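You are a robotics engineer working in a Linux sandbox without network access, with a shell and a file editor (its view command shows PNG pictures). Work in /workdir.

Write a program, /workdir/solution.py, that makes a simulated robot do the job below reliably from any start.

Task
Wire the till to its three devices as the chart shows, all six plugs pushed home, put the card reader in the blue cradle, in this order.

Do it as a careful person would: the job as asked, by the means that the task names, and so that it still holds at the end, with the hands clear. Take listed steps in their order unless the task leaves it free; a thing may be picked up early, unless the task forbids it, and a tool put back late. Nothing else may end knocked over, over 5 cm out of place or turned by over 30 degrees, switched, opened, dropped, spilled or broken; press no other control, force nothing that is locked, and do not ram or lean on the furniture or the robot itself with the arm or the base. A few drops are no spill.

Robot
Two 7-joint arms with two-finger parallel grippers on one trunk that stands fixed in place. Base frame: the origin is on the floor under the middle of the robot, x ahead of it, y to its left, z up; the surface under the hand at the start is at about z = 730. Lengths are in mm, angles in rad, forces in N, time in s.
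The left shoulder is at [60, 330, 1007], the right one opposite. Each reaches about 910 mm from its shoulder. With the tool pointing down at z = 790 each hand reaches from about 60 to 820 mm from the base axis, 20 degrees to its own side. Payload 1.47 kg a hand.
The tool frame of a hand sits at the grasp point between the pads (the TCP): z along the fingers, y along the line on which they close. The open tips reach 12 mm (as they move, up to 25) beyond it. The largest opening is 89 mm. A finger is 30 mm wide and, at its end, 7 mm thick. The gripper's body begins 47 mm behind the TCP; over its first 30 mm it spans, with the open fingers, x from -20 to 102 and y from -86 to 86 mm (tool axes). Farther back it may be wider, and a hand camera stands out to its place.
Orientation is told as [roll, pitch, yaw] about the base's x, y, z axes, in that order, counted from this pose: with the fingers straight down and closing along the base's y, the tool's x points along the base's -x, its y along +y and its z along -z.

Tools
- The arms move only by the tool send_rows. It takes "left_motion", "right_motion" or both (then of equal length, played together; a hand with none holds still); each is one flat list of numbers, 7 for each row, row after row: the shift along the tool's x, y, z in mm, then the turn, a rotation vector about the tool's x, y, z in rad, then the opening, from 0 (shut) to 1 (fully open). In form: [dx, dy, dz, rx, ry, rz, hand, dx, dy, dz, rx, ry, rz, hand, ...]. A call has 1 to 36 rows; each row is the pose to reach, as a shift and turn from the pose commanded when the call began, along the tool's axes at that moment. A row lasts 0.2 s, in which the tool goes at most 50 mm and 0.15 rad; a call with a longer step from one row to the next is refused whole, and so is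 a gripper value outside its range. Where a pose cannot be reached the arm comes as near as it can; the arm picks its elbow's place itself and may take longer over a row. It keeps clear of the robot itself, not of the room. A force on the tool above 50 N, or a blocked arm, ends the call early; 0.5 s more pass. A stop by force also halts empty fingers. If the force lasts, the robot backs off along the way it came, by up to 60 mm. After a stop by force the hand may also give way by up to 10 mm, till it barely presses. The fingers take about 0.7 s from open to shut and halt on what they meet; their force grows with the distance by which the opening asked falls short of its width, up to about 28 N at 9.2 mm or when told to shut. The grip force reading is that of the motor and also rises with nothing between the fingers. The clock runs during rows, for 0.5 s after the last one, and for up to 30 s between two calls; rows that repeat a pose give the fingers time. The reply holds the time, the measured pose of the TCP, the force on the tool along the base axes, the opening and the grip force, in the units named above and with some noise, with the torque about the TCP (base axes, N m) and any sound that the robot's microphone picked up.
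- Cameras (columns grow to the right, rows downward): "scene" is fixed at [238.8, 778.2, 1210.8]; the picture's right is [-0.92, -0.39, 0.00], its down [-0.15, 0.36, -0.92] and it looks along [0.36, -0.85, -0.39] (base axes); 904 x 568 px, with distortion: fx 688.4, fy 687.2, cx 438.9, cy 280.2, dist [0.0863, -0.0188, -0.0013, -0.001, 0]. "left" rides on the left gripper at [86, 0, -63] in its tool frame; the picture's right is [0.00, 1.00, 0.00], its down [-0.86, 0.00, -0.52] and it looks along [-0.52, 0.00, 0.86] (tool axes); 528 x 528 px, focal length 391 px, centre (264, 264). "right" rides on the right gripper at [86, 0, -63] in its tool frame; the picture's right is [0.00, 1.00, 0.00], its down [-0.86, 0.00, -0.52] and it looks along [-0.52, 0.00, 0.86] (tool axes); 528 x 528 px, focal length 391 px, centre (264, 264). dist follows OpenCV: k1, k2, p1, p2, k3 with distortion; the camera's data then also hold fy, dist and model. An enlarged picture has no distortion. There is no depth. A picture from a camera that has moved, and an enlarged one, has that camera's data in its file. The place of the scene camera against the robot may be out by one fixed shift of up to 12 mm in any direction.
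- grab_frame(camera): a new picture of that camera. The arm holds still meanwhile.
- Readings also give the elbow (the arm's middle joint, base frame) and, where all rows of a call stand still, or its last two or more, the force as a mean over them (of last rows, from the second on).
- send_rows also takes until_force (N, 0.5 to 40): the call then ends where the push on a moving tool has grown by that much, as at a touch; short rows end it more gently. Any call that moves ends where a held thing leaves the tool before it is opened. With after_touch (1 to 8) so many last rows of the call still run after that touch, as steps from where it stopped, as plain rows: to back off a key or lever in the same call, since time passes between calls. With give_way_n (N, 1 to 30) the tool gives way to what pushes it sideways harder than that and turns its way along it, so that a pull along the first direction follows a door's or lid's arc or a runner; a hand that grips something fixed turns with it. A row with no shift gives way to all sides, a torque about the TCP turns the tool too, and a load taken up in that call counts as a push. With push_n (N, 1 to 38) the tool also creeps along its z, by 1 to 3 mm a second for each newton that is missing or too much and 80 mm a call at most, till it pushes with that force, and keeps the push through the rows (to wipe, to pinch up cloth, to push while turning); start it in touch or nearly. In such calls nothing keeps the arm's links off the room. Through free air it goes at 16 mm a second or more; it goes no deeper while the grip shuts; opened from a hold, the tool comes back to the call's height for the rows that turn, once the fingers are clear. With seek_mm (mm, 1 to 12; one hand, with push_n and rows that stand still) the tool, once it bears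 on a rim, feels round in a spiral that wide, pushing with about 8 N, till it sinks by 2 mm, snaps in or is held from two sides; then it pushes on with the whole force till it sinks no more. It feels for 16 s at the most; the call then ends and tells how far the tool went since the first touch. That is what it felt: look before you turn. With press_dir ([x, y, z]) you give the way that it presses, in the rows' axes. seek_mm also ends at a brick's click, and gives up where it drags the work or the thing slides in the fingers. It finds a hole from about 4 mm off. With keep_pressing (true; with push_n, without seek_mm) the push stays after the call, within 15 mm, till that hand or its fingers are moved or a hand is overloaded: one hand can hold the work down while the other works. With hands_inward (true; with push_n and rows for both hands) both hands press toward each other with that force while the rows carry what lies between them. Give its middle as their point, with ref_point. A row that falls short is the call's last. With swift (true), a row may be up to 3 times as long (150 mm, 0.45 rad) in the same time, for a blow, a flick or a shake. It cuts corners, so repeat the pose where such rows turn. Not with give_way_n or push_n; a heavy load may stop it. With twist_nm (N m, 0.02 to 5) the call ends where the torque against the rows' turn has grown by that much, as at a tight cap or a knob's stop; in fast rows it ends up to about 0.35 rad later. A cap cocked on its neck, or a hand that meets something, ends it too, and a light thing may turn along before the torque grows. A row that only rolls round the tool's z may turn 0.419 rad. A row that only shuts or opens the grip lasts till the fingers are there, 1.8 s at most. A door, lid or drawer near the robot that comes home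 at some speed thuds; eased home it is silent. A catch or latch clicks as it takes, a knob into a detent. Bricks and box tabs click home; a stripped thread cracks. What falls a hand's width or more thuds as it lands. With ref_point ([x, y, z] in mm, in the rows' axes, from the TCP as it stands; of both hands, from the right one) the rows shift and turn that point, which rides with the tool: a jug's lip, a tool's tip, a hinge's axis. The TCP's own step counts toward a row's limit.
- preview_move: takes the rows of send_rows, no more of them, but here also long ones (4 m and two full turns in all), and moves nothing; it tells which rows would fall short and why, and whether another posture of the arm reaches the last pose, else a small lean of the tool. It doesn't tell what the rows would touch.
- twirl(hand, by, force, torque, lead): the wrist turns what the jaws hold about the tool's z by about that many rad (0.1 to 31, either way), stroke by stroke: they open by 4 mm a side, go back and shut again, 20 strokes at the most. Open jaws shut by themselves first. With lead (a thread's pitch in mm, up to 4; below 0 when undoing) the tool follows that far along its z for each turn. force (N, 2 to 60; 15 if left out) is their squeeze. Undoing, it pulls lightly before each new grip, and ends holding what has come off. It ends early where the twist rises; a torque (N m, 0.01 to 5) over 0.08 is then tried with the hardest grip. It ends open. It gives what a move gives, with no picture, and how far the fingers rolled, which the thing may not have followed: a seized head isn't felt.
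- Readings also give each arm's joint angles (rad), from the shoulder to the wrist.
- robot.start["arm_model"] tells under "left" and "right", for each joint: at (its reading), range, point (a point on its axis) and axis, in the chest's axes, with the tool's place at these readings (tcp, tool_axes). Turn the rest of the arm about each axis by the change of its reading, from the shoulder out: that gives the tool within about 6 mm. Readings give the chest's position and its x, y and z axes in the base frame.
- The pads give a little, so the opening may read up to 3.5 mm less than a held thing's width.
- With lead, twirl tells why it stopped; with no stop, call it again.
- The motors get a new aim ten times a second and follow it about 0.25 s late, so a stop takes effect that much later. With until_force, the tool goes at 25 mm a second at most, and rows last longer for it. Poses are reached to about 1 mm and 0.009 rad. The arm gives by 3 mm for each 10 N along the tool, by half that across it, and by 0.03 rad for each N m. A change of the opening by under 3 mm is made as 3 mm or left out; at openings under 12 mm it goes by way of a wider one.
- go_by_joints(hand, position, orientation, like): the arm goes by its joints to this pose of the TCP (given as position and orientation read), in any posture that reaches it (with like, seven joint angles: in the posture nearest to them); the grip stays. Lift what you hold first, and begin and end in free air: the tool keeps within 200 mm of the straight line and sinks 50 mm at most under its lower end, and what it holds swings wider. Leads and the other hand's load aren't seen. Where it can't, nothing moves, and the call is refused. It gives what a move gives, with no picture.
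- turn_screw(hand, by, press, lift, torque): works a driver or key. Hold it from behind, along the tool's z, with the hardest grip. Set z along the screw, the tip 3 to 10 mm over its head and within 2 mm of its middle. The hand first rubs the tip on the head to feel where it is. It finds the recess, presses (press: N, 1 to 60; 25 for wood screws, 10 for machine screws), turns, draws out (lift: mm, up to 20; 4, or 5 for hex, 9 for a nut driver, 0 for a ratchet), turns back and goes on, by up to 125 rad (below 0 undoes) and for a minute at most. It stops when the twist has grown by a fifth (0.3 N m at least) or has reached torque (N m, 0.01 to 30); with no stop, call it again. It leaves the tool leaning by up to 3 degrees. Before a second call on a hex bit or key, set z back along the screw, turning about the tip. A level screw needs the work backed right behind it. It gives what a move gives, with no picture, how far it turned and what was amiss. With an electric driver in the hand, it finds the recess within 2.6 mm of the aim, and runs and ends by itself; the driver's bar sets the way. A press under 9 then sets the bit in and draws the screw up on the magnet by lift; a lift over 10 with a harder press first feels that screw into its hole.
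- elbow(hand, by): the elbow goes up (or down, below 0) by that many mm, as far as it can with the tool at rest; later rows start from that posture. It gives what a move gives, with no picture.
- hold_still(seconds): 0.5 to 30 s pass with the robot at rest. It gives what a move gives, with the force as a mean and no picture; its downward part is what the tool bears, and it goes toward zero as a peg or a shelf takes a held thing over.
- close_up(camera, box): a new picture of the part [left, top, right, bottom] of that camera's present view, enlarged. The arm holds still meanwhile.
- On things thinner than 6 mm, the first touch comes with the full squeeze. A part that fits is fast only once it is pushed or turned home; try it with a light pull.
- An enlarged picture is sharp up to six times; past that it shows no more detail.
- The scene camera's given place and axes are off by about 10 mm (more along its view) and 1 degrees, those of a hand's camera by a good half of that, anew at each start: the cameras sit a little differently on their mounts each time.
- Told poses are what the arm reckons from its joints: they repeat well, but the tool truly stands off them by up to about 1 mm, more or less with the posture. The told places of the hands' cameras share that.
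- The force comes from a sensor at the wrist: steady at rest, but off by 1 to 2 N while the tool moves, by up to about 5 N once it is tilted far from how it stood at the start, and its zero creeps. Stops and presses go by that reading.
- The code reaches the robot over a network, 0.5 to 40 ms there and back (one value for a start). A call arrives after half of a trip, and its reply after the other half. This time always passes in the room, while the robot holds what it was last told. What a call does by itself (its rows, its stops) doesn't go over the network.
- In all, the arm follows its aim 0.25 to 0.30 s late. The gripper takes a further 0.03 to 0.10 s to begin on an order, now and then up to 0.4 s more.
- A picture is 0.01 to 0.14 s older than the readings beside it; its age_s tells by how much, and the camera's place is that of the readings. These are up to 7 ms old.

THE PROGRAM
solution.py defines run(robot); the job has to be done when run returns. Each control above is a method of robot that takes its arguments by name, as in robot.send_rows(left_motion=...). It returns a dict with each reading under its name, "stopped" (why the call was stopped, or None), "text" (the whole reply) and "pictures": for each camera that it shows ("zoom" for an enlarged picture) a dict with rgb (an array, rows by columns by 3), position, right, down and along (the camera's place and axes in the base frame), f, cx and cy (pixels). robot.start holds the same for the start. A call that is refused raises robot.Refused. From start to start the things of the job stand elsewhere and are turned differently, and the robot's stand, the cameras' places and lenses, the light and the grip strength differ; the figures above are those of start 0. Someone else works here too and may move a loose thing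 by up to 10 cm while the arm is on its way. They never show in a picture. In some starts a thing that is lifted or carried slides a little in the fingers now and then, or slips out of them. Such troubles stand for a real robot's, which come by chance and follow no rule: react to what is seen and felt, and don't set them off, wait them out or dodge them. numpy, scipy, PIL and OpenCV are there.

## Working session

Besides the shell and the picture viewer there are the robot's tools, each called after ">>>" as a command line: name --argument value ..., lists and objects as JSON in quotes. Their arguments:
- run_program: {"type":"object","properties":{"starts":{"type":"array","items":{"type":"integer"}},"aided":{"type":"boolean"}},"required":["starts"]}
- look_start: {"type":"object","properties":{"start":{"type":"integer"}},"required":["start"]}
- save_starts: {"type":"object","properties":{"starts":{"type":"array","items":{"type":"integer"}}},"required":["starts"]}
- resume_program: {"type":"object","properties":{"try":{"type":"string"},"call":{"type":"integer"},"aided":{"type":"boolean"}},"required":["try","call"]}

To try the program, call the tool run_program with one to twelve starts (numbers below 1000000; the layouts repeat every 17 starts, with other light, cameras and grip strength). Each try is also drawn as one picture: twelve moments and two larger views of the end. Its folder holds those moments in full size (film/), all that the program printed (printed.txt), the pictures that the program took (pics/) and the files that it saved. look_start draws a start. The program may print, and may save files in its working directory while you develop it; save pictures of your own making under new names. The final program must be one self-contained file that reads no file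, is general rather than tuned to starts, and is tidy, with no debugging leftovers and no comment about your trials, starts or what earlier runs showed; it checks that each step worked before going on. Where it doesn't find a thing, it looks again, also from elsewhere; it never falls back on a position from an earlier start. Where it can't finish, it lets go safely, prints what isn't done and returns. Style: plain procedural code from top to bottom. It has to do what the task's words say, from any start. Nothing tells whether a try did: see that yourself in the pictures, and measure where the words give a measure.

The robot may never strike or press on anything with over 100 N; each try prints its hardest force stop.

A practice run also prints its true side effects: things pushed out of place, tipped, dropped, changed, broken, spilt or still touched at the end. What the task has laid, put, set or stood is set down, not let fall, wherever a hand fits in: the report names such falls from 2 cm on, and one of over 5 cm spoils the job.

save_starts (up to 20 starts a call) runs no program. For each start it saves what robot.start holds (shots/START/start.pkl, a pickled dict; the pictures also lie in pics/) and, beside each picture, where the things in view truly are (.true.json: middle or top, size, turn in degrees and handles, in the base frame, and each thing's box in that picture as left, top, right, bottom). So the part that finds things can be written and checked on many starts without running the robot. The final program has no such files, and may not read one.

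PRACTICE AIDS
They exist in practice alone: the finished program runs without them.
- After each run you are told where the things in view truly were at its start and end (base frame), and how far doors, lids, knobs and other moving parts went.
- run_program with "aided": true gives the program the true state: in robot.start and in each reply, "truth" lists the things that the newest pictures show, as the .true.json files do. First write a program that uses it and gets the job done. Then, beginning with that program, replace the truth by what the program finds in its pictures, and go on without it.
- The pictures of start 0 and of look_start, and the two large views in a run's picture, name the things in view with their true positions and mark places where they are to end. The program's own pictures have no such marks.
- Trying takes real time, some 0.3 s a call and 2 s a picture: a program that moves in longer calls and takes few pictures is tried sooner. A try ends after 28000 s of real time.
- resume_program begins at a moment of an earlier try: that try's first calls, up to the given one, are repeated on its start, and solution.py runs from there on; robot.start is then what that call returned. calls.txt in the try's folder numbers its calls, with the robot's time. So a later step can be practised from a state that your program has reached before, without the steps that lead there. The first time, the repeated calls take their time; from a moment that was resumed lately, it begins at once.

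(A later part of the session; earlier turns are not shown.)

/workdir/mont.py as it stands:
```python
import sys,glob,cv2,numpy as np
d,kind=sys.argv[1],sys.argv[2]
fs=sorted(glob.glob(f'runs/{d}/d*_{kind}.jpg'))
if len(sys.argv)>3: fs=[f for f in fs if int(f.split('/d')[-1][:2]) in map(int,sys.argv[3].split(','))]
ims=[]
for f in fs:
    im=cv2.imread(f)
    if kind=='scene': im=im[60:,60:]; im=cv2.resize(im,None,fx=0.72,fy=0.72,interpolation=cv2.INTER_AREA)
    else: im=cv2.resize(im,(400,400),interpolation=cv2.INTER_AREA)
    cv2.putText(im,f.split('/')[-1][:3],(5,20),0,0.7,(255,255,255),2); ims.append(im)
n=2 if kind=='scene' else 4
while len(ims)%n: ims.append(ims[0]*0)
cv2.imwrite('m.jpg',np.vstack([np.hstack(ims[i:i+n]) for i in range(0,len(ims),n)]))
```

View /workdir/m1.jpg

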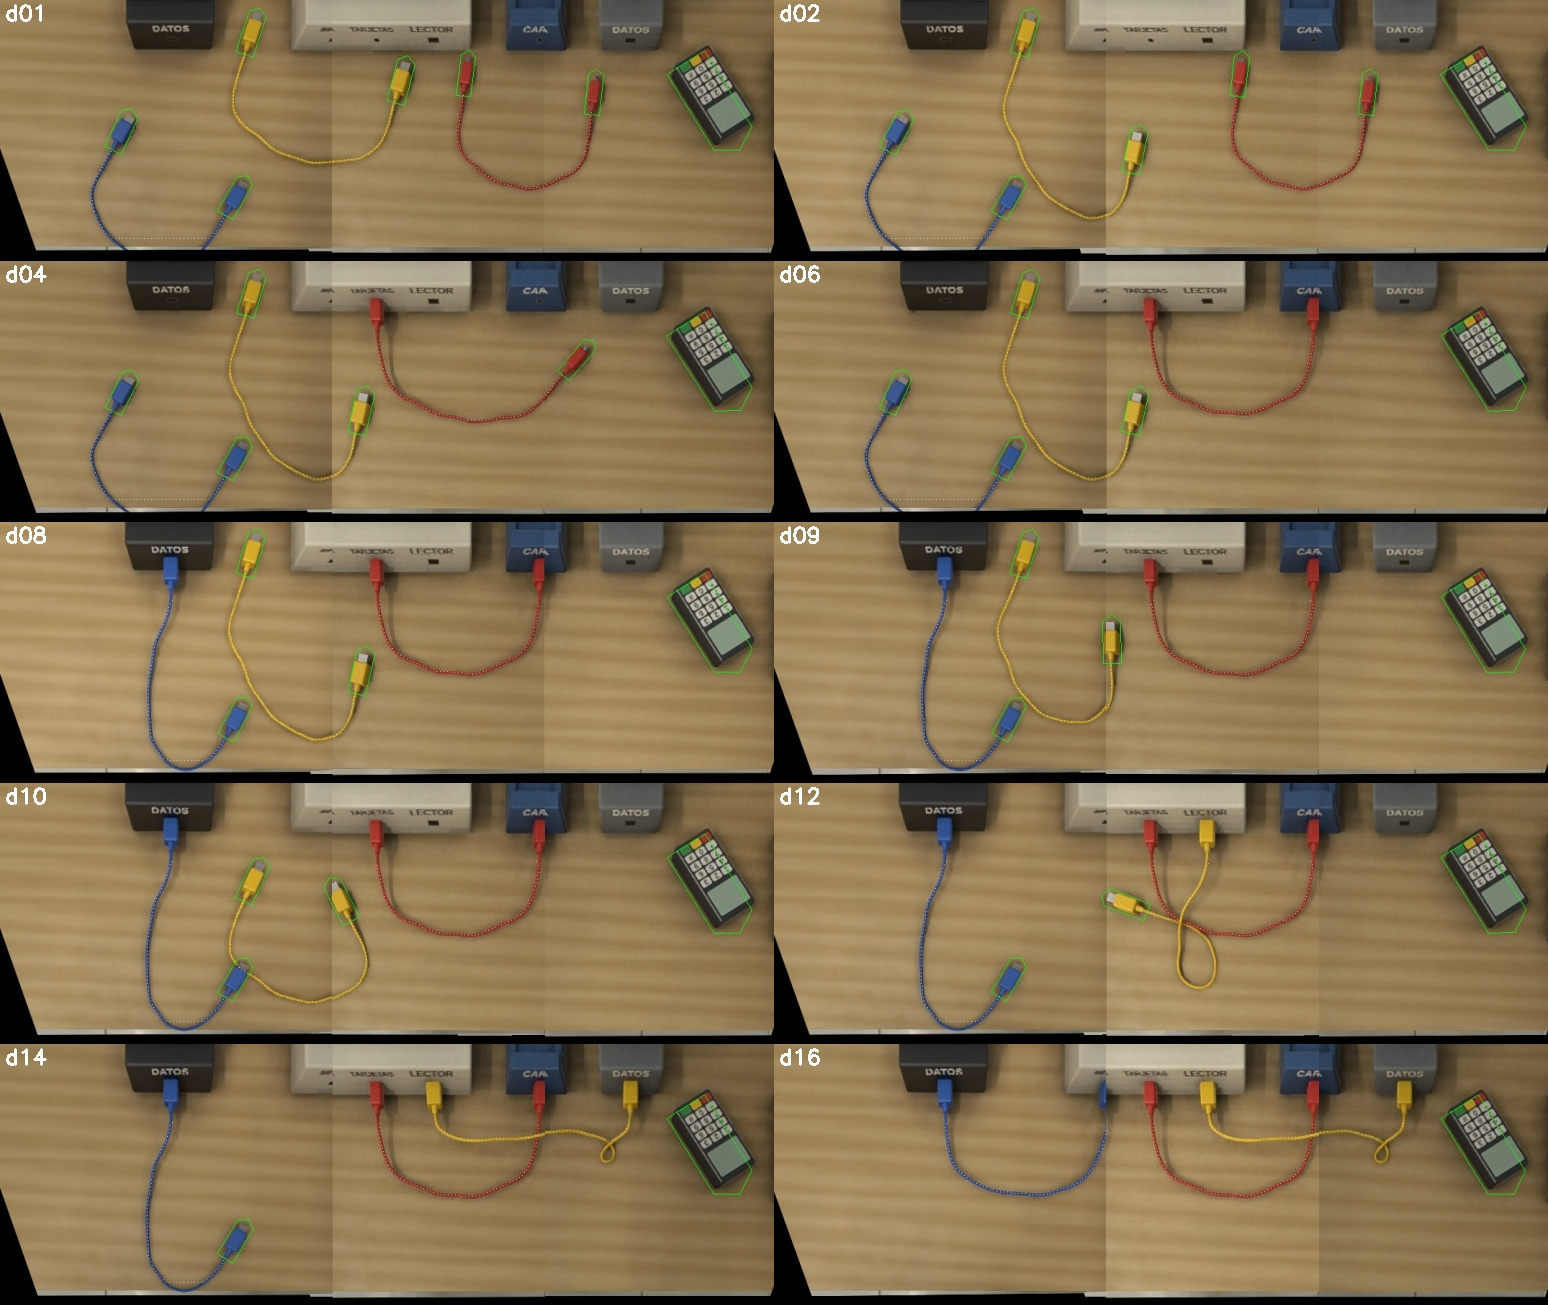

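View /workdir/m.jpg

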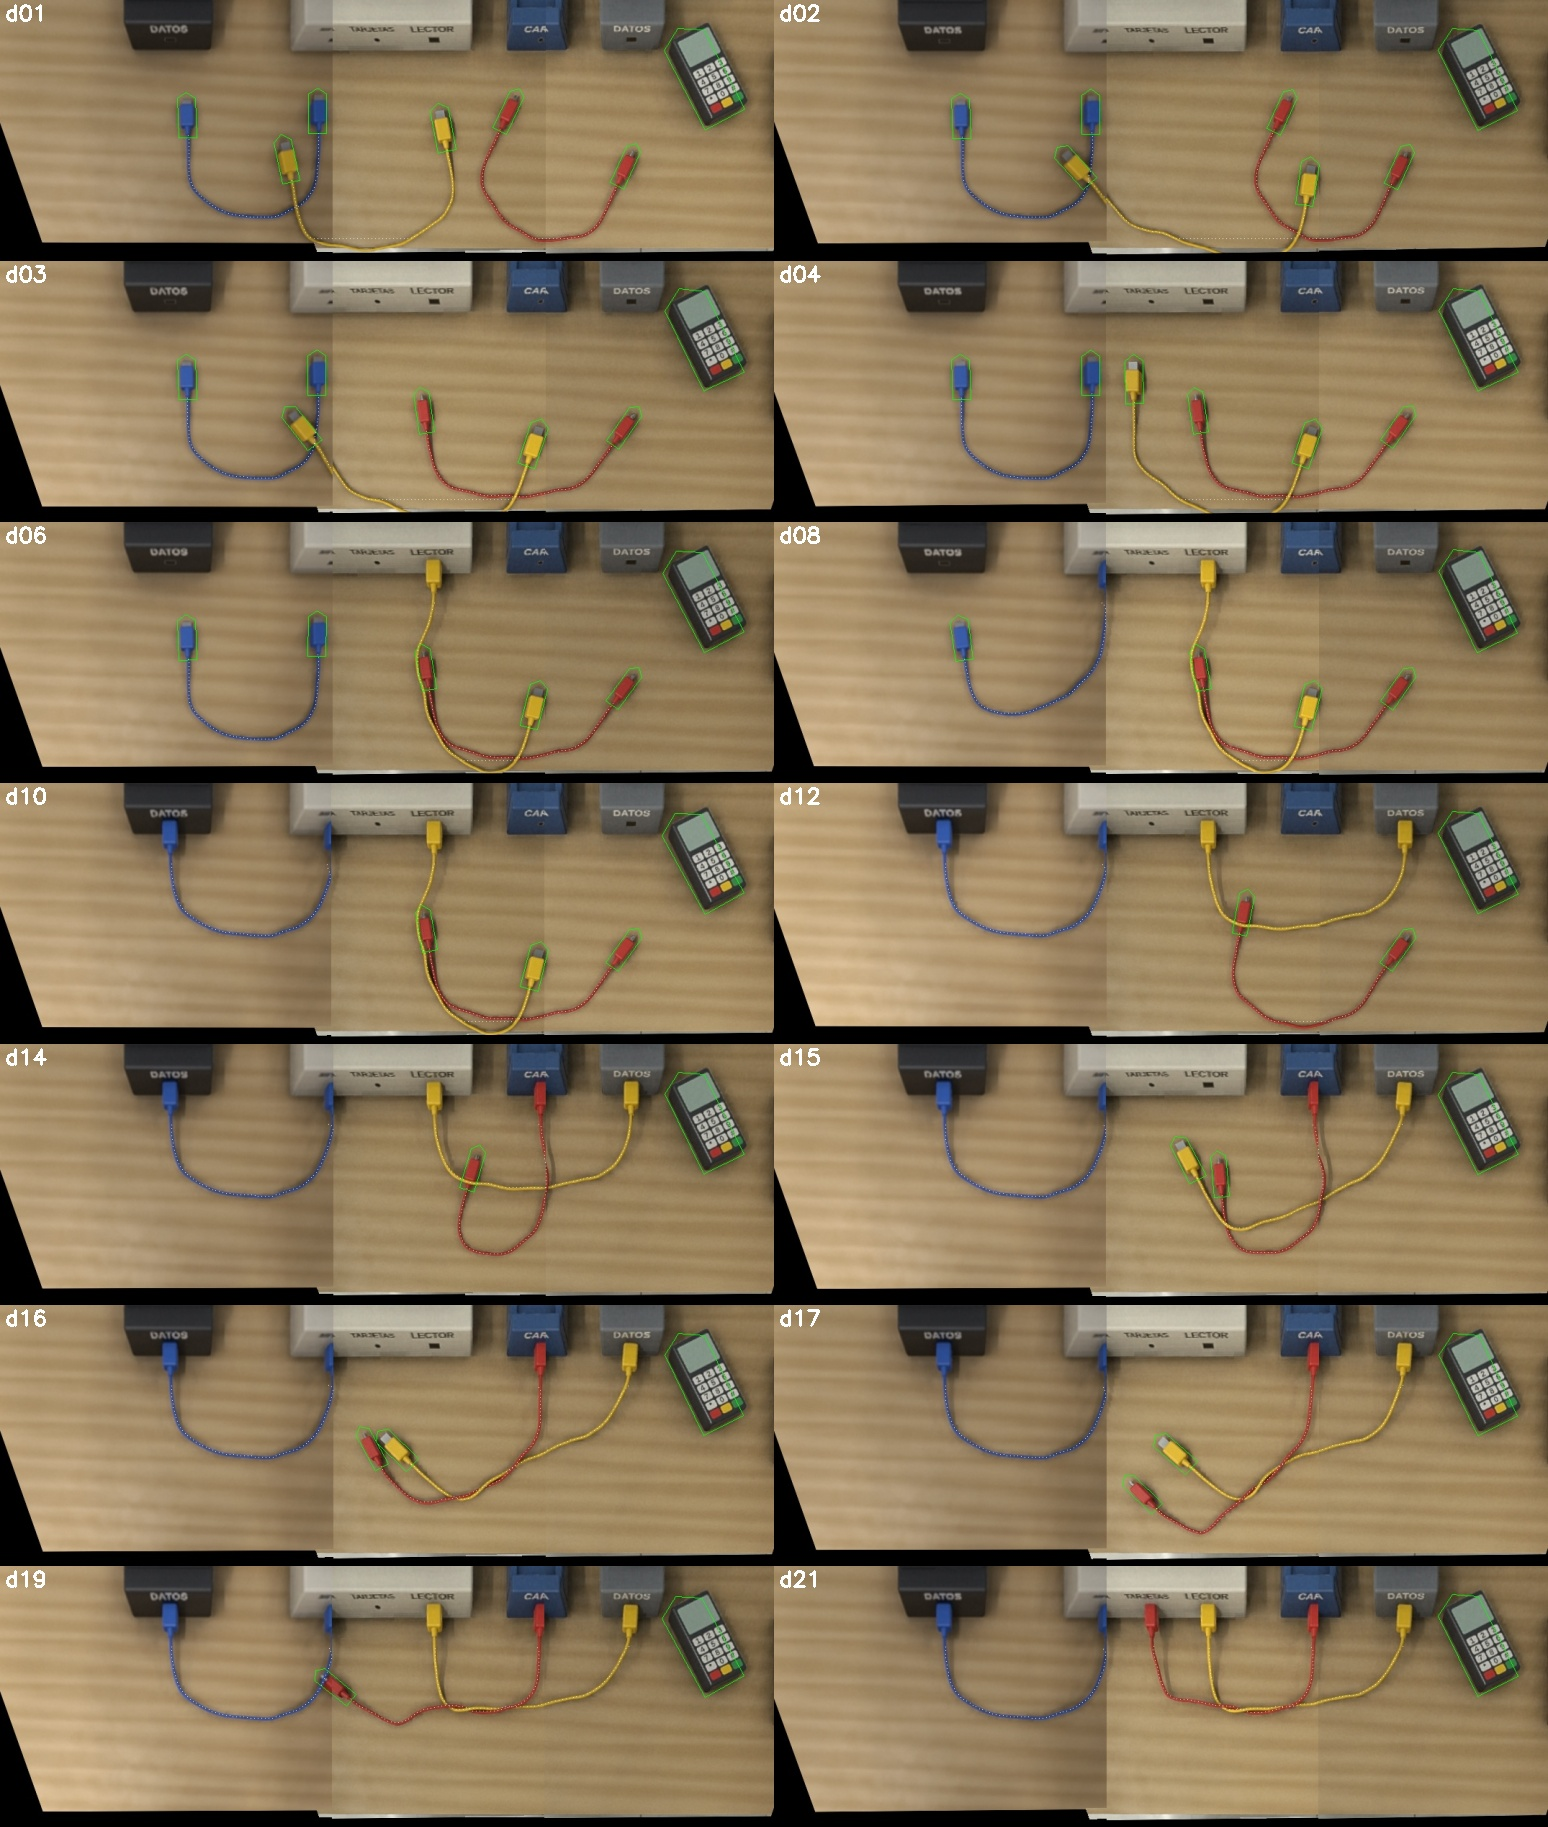

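```bash
cd /workdir && f(){ awk -v a="$2" -v n="$3" '/^DO/{c++} c==a' runs/$1/log.txt | grep -v 'cam in\|saved\|  plan\|^reader'; }; f 010_start0 8 | grep -A60 '  try' | sed -n '30,62p' | cut -c1-170; echo; f 010_start9 5 | grep -v '^   [0-9]' | cut -c1-130 | head -52
```

```text
  press [-4.3 -0.7  0.2] [-10.7   1.5   2.3]  [0.001 0.016 0.006]
   543 l send [626.4, -165.7, 775.8] [0.002, -0.162, 0.019] F[-11.7, 1.4, 3.3] w14.8 j3,7 -0.003,-2.337   
  press [-4.  -0.7  0.2] [-12.    1.3   2.3]  [-0.001  0.018  0.006]
   544 l send [626.4, -165.7, 775.9] [0.001, -0.162, 0.018] F[-10.8, 0.0, 2.9] w14.8 j3,7 -0.003,-2.339   
  press [-4.  -0.7  0.3] [-11.1  -0.1   1.9]  [-0.002  0.018  0.005]
   544 l send [626.8, -165.6, 775.9] [0.0, -0.161, 0.017] F[-12.2, 0.1, 2.9] w14.8 j3,7 -0.005,-2.342   
  press [-3.6 -0.6  0.2] [-12.5   0.    1.9]  [-0.003  0.019  0.003]
   545 l send [626.8, -165.6, 775.9] [0.0, -0.161, 0.017] F[-12.2, 0.0, 3.0] w14.8 j3,7 -0.005,-2.342   
  press [-3.6 -0.6  0.2] [-12.5  -0.1   2. ]  [-0.003  0.019  0.003]
   546 l send [626.8, -165.6, 775.9] [0.0, -0.161, 0.017] F[-12.2, 0.0, 3.3] w14.8 j3,7 -0.005,-2.342   
  press [-3.6 -0.6  0.2] [-12.5  -0.1   2.3]  [-0.003  0.019  0.003]
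   547 l send [627.0, -165.4, 775.9] [-0.002, -0.16, 0.014] F[-8.5, -3.2, 0.6] w14.8 j3,7 -0.058,-2.354   
  press [-3.4 -0.5  0.2] [-8.8 -3.3 -0.4]  [-0.005  0.02   0.   ]
   548 l send [627.1, -165.4, 776.0] [-0.002, -0.159, 0.014] F[-10.8, -2.7, 1.5] w14.8 j3,7 -0.058,-2.358   
  press [-3.4 -0.5  0.3] [-11.1  -2.8   0.5]  [-0.005  0.021  0.   ]
   548 l send [627.1, -165.4, 776.0] [-0.002, -0.159, 0.014] F[-11.1, -2.6, 1.4] w14.8 j3,7 -0.058,-2.358   ['left hand out of reach, approached as far as the arm can: ro
  press [-3.4 -0.5  0.3] [-11.4  -2.7   0.4]  [-0.005  0.021  0.   ]
   549 l send [627.1, -165.4, 776.0] [-0.002, -0.159, 0.014] F[-11.1, -2.7, 1.4] w14.8 j3,7 -0.058,-2.36   
  press [-3.4 -0.5  0.3] [-11.4  -2.8   0.4]  [-0.005  0.021  0.   ]
   550 l send [627.3, -165.3, 776.0] [-0.004, -0.159, 0.014] F[-12.1, -2.6, 1.5] w14.8 j3,7 -0.073,-2.363   
  press [-3.2 -0.4  0.3] [-12.4  -2.7   0.5]  [-0.007  0.021 -0.   ]
   551 l send [627.3, -165.3, 776.0] [-0.004, -0.157, 0.012] F[-12.3, -2.8, 1.9] w14.8 j3,7 -0.075,-2.365   
  press [-3.2 -0.4  0.3] [-12.6  -2.9   0.9]  [-0.007  0.023 -0.002]
   552 l send [627.3, -165.3, 776.0] [-0.004, -0.157, 0.012] F[-12.4, -2.7, 1.9] w14.8 j3,7 -0.075,-2.365   ['left hand out of reach, approached as far as the arm can: ro
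  press [-3.2 -0.4  0.3] [-12.7  -2.8   0.9]  [-0.007  0.023 -0.002]
   553 l send [627.3, -165.3, 776.0] [-0.004, -0.157, 0.012] F[-12.3, -2.7, 1.7] w14.8 j3,7 -0.075,-2.365   
  press [-3.2 -0.4  0.3] [-12.6  -2.8   0.7]  [-0.007  0.023 -0.002]
   554 l send [627.4, -165.2, 776.0] [-0.005, -0.157, 0.01] F[-12.6, -5.0, 1.4] w14.8 j3,7 -0.082,-2.372   
  press [-3.1 -0.4  0.3] [-12.9  -5.1   0.4]  [-0.008  0.023 -0.004]
   554 l send [627.4, -165.2, 776.0] [-0.005, -0.157, 0.01] F[-12.4, -5.0, 1.4] w14.8 j3,7 -0.082,-2.372   ['left hand out of reach, approached as far as the arm can: row
  press [-3.1 -0.4  0.3] [-12.7  -5.1   0.4]  [-0.008  0.023 -0.004]
   555 l send [630.4, -165.3, 775.8] [-0.007, -0.164, 0.008] F[-7.1, -6.2, -0.3] w14.8 j3,7 -0.084,-2.374   ['heard: snap']

DO insert_plug yellow ('yellow', 'till') left [-7.    1.2   0.17  0.  ] [513. 210. 738.]  call 246
  truth yellow plug [ 3.9  0.7 -4. ] 0.1 [516.0, 211.0, 737.0] 90 1.0
  reaim [5.4 1.3 0. ] 0.012
  touch True 731.0
  width 19.1
  in hand [-0.18  0.19 -1.52] [-0.001  0.055 -0.01 ] 0.5
  in hand [ 5.28  0.23 -5.4 ] [ 0.    -0.026 -0.004] 0.8
socket yellow [657.1  74.7 751.2] [ 1.53 -1.24 -1.48] 1 0.18
  truth yellow plug [ 5.5 -0.  -4.4] -0.2 [600.0, 76.0, 751.0] 90 0
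  socket slid [-5.89  0.08  2.64]
  try ('yellow', 'till') 0 0
  press [-14.5  -0.    0.4] [-0.3  0.   0.1]  [ 0.003 -0.007  0.003]
  press [-14.6  -0.    0.3] [-0.3  0.2  0. ]  [ 0.003 -0.007  0.003]
  press [-13.2  -0.    0.1] [-0.3  0.   0.2]  [ 0.003 -0.007  0.003]
  press [-11.6   0.2   0.2] [-0.3  0.1  0.1]  [ 0.003 -0.007  0.003]
  press [-11.4   0.2   0.1] [-0.1  0.3  0. ]  [ 0.003 -0.005  0.003]
  press [-9.8 -0.   0.1] [-0.3  0.2  0. ]  [ 0.003 -0.007  0.003]
  press [-8.1  0.1  1. ] [-0.2 -0.1  0. ]  [ 0.002 -0.007  0.003]
  press [-8.3  0.1  0.9] [-0.2  0.   0.1]  [ 0.003 -0.007  0.003]
  press [-7.  -0.   0.8] [-0.1  0.   0.1]  [ 0.003 -0.007  0.003]
  press [-5.7 -0.1  0.7] [0.  0.1 0.1]  [ 0.003 -0.007  0.003]
  press [-4.5 -0.   1. ] [0.2 0.  0.1]  [ 0.003 -0.007  0.003]
  press [-4.5 -0.6  0.5] [-2.4  0.   0.7]  [ 0.003 -0.005  0.003]
  press [-4.6 -0.6  0.5] [-4.4  0.2  1. ]  [ 0.003 -0.002  0.001]
  press [-4.5 -0.5  0.6] [-5.6 -0.3  1.3]  [ 0.003 -0.     0.001]
  press [-4.6 -0.6  0.6] [-8.6  0.5  2.5]  [0.005 0.002 0.001]
  press [-4.6 -0.6  0.6] [-9.9  1.4  2.3]  [0.005 0.005 0.001]
  press [-4.6 -0.6  0.6] [-10.9   0.9   2.5]  [0.005 0.007 0.001]
  press [-4.5 -0.6  0.6] [-14.1   1.7   4. ]  [0.007 0.008 0.001]
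  press [-4.6 -0.6  0.5] [-16.4   2.    4.5]  [ 0.007  0.012 -0.001]
  press [-4.6 -0.7  0.5] [-16.6   2.1   4.9]  [ 0.007  0.012 -0.001]
  press [-4.6 -0.6  0.4] [-16.9   1.4   3.9]  [ 0.007  0.014 -0.001]
  press [-4.7 -0.7  0.5] [-19.8   2.    5.3]  [ 0.009  0.018 -0.   ]
  press [-4.6 -0.7  0.6] [-20.4   1.2   4.1]  [ 0.007  0.019 -0.002]
  press [-4.7 -0.7  0.6] [-22.3   2.4   5. ]  [ 0.009  0.021 -0.   ]
  press [-4.6 -0.6  0.7] [-24.8   2.9   5. ]  [ 0.01   0.026 -0.   ]
  press [-4.5 -0.6  0.7] [-26.    2.6   5.3]  [ 0.008  0.026 -0.002]
  press [-4.  -0.6  0.2] [-27.2   2.8   5.5]  [ 0.01   0.028 -0.002]
  press [-3.9 -0.6  0.1] [-27.5   2.7   5.1]  [ 0.01   0.03  -0.002]
  press [-4.  -0.6  0.1] [-27.6   1.7   4.1]  [ 0.011  0.033 -0.003]
  press [-3.4 -0.6 -0.3] [-28.7   2.2   3.9]  [ 0.011  0.035 -0.003]
  press [-3.1 -0.6 -0.4] [-29.    2.1   3.1]  [ 0.01   0.037 -0.004]
  press [-2.6 -0.8 -0.9] [-29.2   1.5   2.5]  [ 0.01   0.038 -0.004]
  press [-2.5 -0.8 -0.9] [-29.7   1.6   1.8]  [ 0.011  0.04  -0.003]
  press [-1.  -0.5 -1. ] [-29.2   1.4   1.2]  [ 0.011  0.04  -0.003]
  press [ 0.7 -0.6 -1.6] [-29.4   1.4   1.3]  [ 0.011  0.04  -0.003]
  in hand [-5.81  0.09  0.82] [ 0.    -0.056 -0.006] 0.95
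  in hand [-4.58  0.13 -0.22] [ 0.002 -0.088 -0.002] 0.95
socket yellow [654.81  74.64 752.21] [ 3.61 -0.14 -1.62] 1 0.18
  truth yellow plug [ 4.3 -0.8 -4.6] -0.2 [586.0, 75.0, 758.0] 92 0
  socket slid [-3.97  0.02  1.92]
  try ('yellow', 'till') 0 0
```

```bash
cd /workdir && python mont.py 010_start9 hand; cp m.jpg m1.jpg; python mont.py 010_start12 scene
```

```text
(no output)
```

View /workdir/m1.jpg

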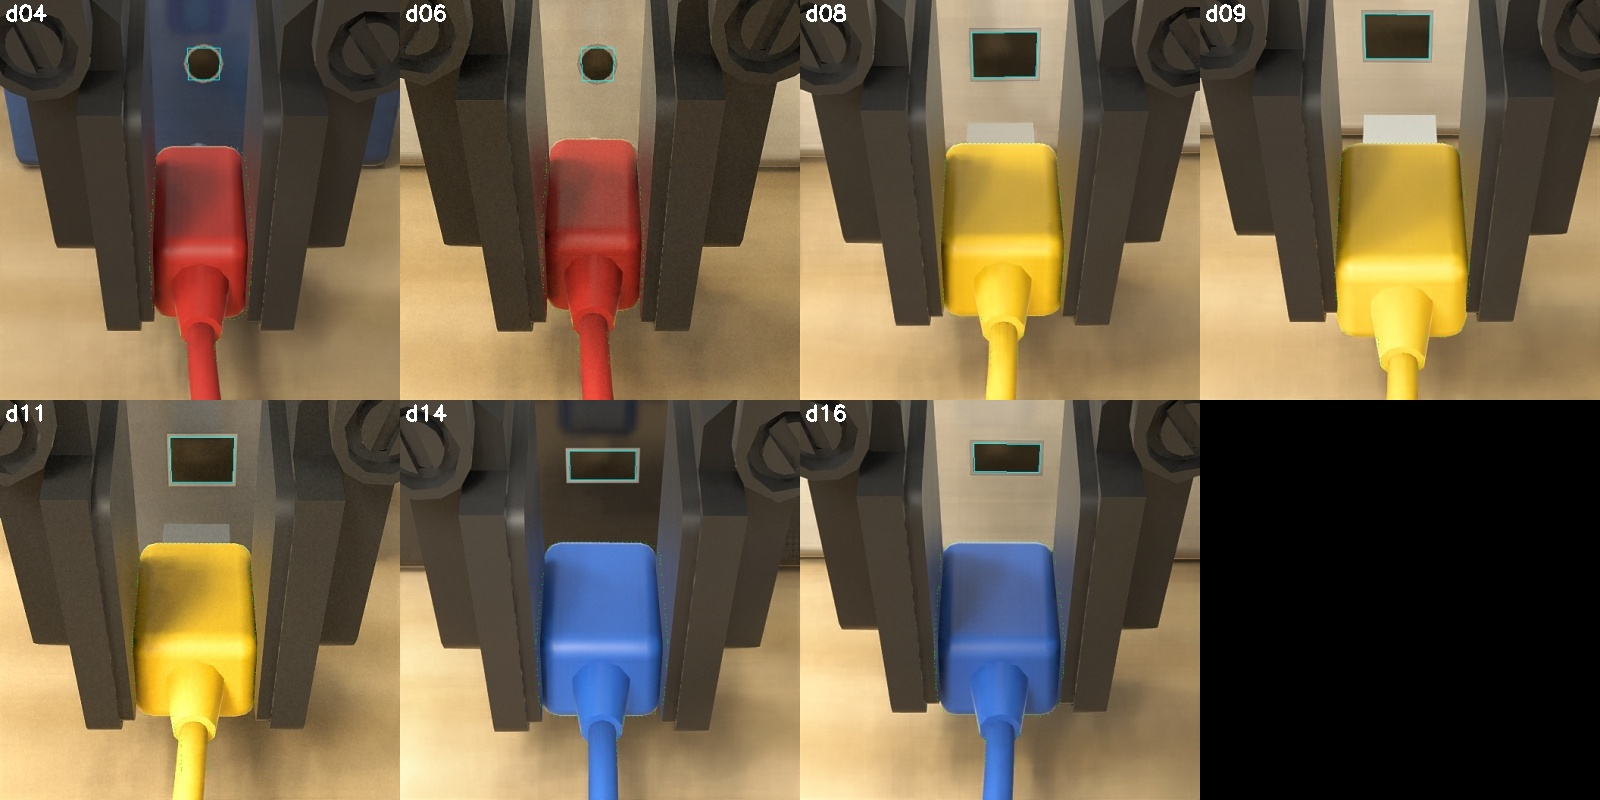

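```bash
cd /workdir && f(){ awk -v a="$2" -v n="$3" '/^DO/{c++} c==a' runs/$1/log.txt | grep -v 'cam in\|saved\|  plan\|^reader\|covering'; }; echo A; f 010_start12 5 | sed '/^RESULT/q' | tail -12 | cut -c1-260; echo B; f 010_start12 7 | sed '/^RESULT/q' | grep -v '^   [0-9]\|press' | cut -c1-130;  f 010_start12 8 | sed '/^RESULT/q' | grep -v '^   [0-9]' | cut -c1-130; echo C; f 010_start9 7 | sed '/^RESULT/q' | tail -9 | cut -c1-260; echo D; f 010_start2 5 | sed '/^RESULT/q' | tail -9 | cut -c1-260; grep -h 'out of reach' runs/010*/log.txt | cut -c1-330 | awk 'NR%3==0' | head; grep -h '^fix' runs/010_start{9,7,1}/log.txt
```

```text
A
   309 r send [592.8, -112.8, 772.4] [-0.002, -0.171, 0.006] F[0.1, 0.6, -1.0] w15.2 j3,7 0.129,-2.536 {'until_force': 5.5}  
  in hand [ 0.7   0.45 -0.61] [-0.004  0.013 -0.022] 0.3
  in hand [ 2.33  0.69 -1.65] [-0.001 -0.01  -0.016] 0.4
socket red [ 658.43 -114.23  752.87] [ 3.   -0.53  0.3 ] 1 0.27
  truth red plug [-0.1 -0.7  0.5] 0.2 [601.0, -113.0, 751.0] 90 0
   313 r send [537.1, -112.6, 772.4] [-0.002, -0.171, 0.006] F[0.2, 0.3, -0.4] w15.2 j3,7 0.133,-2.459 {'until_force': 5.5}  
   314 r send [537.3, -112.2, 764.9] [-0.002, -0.171, 0.006] F[-0.1, 0.3, -0.8] w15.2 j3,7 0.126,-2.449 {'until_force': 4.0}  
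   316 r send [537.1, -112.4, 759.3] [-0.002, -0.171, 0.006] F[-0.2, 0.3, 0.2] w15.2 j3,7 0.12,-2.442 {'until_force': 3.0} stopped in row 6 (right hand): the force on the tool changed by as much as was asked; the commanded pose now l 
   317 r send [537.1, -112.4, 759.3] [-0.002, -0.171, 0.006] F[-0.1, 0.2, -0.3] w32.8 j3,7 0.122,-2.442   
   318 r send [533.3, -112.5, 779.3] [-0.002, -0.171, 0.006] F[0.2, 0.0, -0.2] w32.8 j3,7 0.145,-2.459 {'until_force': 8.0}  
   320 r send [524.6, -113.2, 828.7] [0.0, -0.171, 0.004] F[0.2, 0.5, -0.2] w32.8 j3,7 0.194,-2.505   
RESULT False
B
DO insert_plug yellow ('yellow', 'till') right [-7.    1.2   0.17  0.  ] [556. 193. 737.]  call 292
  truth yellow plug [ 4.   1.7 -3.3] 0.1 [558.0, 191.0, 737.0] 90 0.95
  reaim [ 4.7 -0.9  0. ] 0.016
  touch True 731.1
  width 19.2
  in hand [-0.74  0.36 -0.4 ] [-0.005  0.002 -0.019] 0.45
  in hand [ 3.87  0.7  -3.52] [-0.003 -0.085 -0.014] 0.7
socket yellow [656.35  25.91 753.98] [ 0.92 -0.4   1.41] 1 0.14
  truth yellow plug [ 4.8  0.7 -1.7] -0.9 [599.0, 26.0, 749.0] 92 0
  socket slid [-1.98 -0.02  0.75]
  try ('yellow', 'till') 0 0
RESULT False
DO insert_plug yellow ('yellow', 'till') left [-7.   17.7   0.17  0.  ] [634.  28. 753.]  call 374
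  truth yellow plug [ 3.4  0.5 -4.1] 0.4 [635.0, 27.0, 754.0] 89 1.0
  reaim [ 2.5 -0.2  0. ] 0.004
  width 18.8
  press [-2.5  1.6 -4.8] [0.  0.  0.1]  [-0.002  0.002 -0.065]
  press [-2.5  1.8 -4.7] [-3.4  0.5  1.5]  [-0.002  0.007 -0.069]
  press [-2.5  1.8 -4.6] [-4.6  0.7  2. ]  [-0.002  0.009 -0.069]
  press [-2.1  2.  -4.8] [-7.   1.8  3.3]  [ 0.     0.011 -0.068]
  press [-2.   2.  -4.8] [-7.4  2.   3.6]  [ 0.     0.011 -0.068]
  press [-1.6  2.  -4.7] [-8.8  1.9  3.9]  [ 0.     0.013 -0.068]
  press [-1.4  2.1 -4.6] [-10.6   2.2   4.7]  [ 0.     0.014 -0.068]
  press [-1.3  2.1 -4.6] [-10.4   1.9   3.4]  [ 0.     0.016 -0.07 ]
  press [-1.3  2.1 -4.6] [-12.    2.1   4.1]  [ 0.001  0.018 -0.07 ]
  press [-1.1  2.1 -4.5] [-13.7   2.2   4.7]  [ 0.003  0.02  -0.07 ]
  press [-0.7  2.  -4.5] [-15.2   2.9   4.6]  [ 0.004  0.023 -0.07 ]
  press [-0.6  2.  -4.5] [-17.3   3.2   5.4]  [ 0.004  0.025 -0.07 ]
  press [-0.5  2.  -4.5] [-18.8   3.4   6. ]  [ 0.005  0.027 -0.069]
  press [-0.5  2.  -4.5] [-18.    2.8   4.6]  [ 0.005  0.028 -0.069]
  press [-0.5  2.  -4.4] [-19.7   3.    5.2]  [ 0.005  0.03  -0.069]
  press [-0.1  2.  -4.4] [-20.4   3.    4.9]  [ 0.005  0.03  -0.069]
  press [ 0.1  1.9 -4.3] [-22.5   2.9   4.9]  [ 0.004  0.032 -0.07 ]
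  press [ 0.2  1.9 -4.3] [-24.3   3.2   5.4]  [ 0.004  0.034 -0.07 ]
  press [ 0.3  1.9 -4.4] [-23.5   2.8   3.9]  [ 0.005  0.036 -0.069]
  press [ 0.4  1.9 -4.3] [-25.2   2.9   4.4]  [ 0.005  0.037 -0.069]
  press [ 0.5  1.9 -4.3] [-26.9   3.1   4.9]  [ 0.004  0.039 -0.07 ]
  press [ 0.6  1.9 -4.2] [-27.4   2.6   4.1]  [ 0.003  0.042 -0.07 ]
  press [ 1.2  1.6 -4.3] [-29.5   3.6   5.1]  [ 0.005  0.044 -0.069]
  press [ 1.4  1.7 -4.4] [-29.9   2.3   4. ]  [ 0.005  0.046 -0.07 ]
  press [ 1.5  1.7 -4.4] [-29.8   2.2   4. ]  [ 0.005  0.046 -0.07 ]
  press [ 2.4  1.6 -4.5] [-30.9   2.7   4.1]  [ 0.004  0.049 -0.07 ]
  press [ 2.5  1.7 -4.5] [-31.2   1.8   3.4]  [ 0.004  0.051 -0.07 ]
RESULT False
C
   522 l send [651.7, 313.5, 766.1] [0.002, -0.176, 0.407] F[-0.3, 0.1, 0.1] w36.7 j3,7 -0.075,-2.615 {'until_force': 4.0}  
   522 l send [652.3, 312.6, 763.7] [-0.004, -0.167, 0.408] F[-0.4, 1.3, 1.3] w36.7 j3,7 -0.066,-2.621 {'until_force': 4.0}  
   524 l send [652.1, 312.9, 763.4] [-0.004, -0.166, 0.408] F[-0.8, 1.5, 0.7] w36.7 j3,7 -0.065,-2.621 {'until_force': 3.0} stopped in row 3 (left hand): the force on the tool changed by as much as was asked; the commanded pose now li 
  touch True 737.4
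   524 l send [652.0, 312.2, 765.8] [-0.002, -0.167, 0.406] F[-0.4, 0.3, 0.2] w36.7 j3,7 -0.065,-2.62   
   525 l send [652.1, 312.7, 765.6] [-0.002, -0.167, 0.408] F[-0.5, 0.2, 0.2] w36.7 j3,7 -0.066,-2.62   
   526 l send [649.2, 310.5, 785.4] [-0.002, -0.167, 0.406] F[-0.4, 0.1, 0.0] w36.7 j3,7 -0.063,-2.616 {'until_force': 8.0}  
   527 l send [641.6, 308.1, 835.1] [-0.002, -0.167, 0.408] F[-0.2, 0.1, 0.1] w36.7 j3,7 -0.054,-2.613   
RESULT False
D
  width 15.2
   311 l send [516.1, -16.6, 799.5] [0.003, 0.005, 0.195] F[1.1, 0.0, -0.8] w15.2 j3,7 0.038,-2.279 {'until_force': 5.5}  
   312 l send [516.1, -16.9, 799.4] [0.005, 0.005, 0.195] F[1.0, -0.1, -0.9] w14.8 j3,7 0.038,-2.278 {'until_force': 5.5} stopped in row 1 (left hand): the force on the tool changed by as much as was asked; the commanded pose now li 
   314 l send [515.5, -16.8, 762.1] [0.005, 0.007, 0.196] F[-0.3, 0.3, 0.0] w14.8 j3,7 0.044,-2.272 {'until_force': 4.0}  
   315 l send [516.0, -17.1, 761.4] [0.005, 0.007, 0.196] F[-0.5, 0.1, 0.2] w14.8 j3,7 0.044,-2.271 {'until_force': 3.0} stopped in row 3 (left hand): the force on the tool changed by as much as was asked; the commanded pose now li 
   316 l send [516.0, -17.1, 761.4] [0.005, 0.007, 0.196] F[0.0, -0.1, -0.1] w32.4 j3,7 0.044,-2.271   
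   317 l send [515.7, -17.1, 782.0] [0.005, 0.005, 0.196] F[-0.2, 0.1, -0.6] w32.4 j3,7 0.049,-2.271 {'until_force': 8.0}  
   318 l send [516.6, -17.0, 830.9] [0.005, 0.005, 0.196] F[-0.1, -0.3, -0.6] w32.4 j3,7 0.063,-2.271   
RESULT False
   554 l send [627.4, -165.2, 776.0] [-0.005, -0.157, 0.01] F[-12.4, -5.0, 1.4] w14.8 j3,7 -0.082,-2.372   ['left hand out of reach, approached as far as the arm can: row 1 (row 1: the arm is stretched; short by 3.0 mm and 0.0 rad)']
   688 l send [626.6, -165.5, 776.1] [0.002, -0.159, 0.003] F[-10.9, -0.5, 1.6] w14.8 j3,7 -0.012,-2.36   ['left hand out of reach, approached as far as the arm can: row 1 (row 1: the arm is stretched; short by 3.0 mm and 0.0 rad)']
fix left [  1.1   -1.83 -13.34   6.28 -13.33   2.98]
fix right [-0.61 -0.52 -0.01 -1.39 -6.66  1.91]
fix left [ 0.95 -1.11  5.21 -7.73 -3.01  5.76]
fix right [ 5.4   2.86 -1.27 -5.73 -6.55  0.18]
fix left [ 4.43  0.8  -7.95  0.55 -0.02 -9.55]
fix right [  2.56   2.49 -10.25   8.19   9.05   3.69]
```

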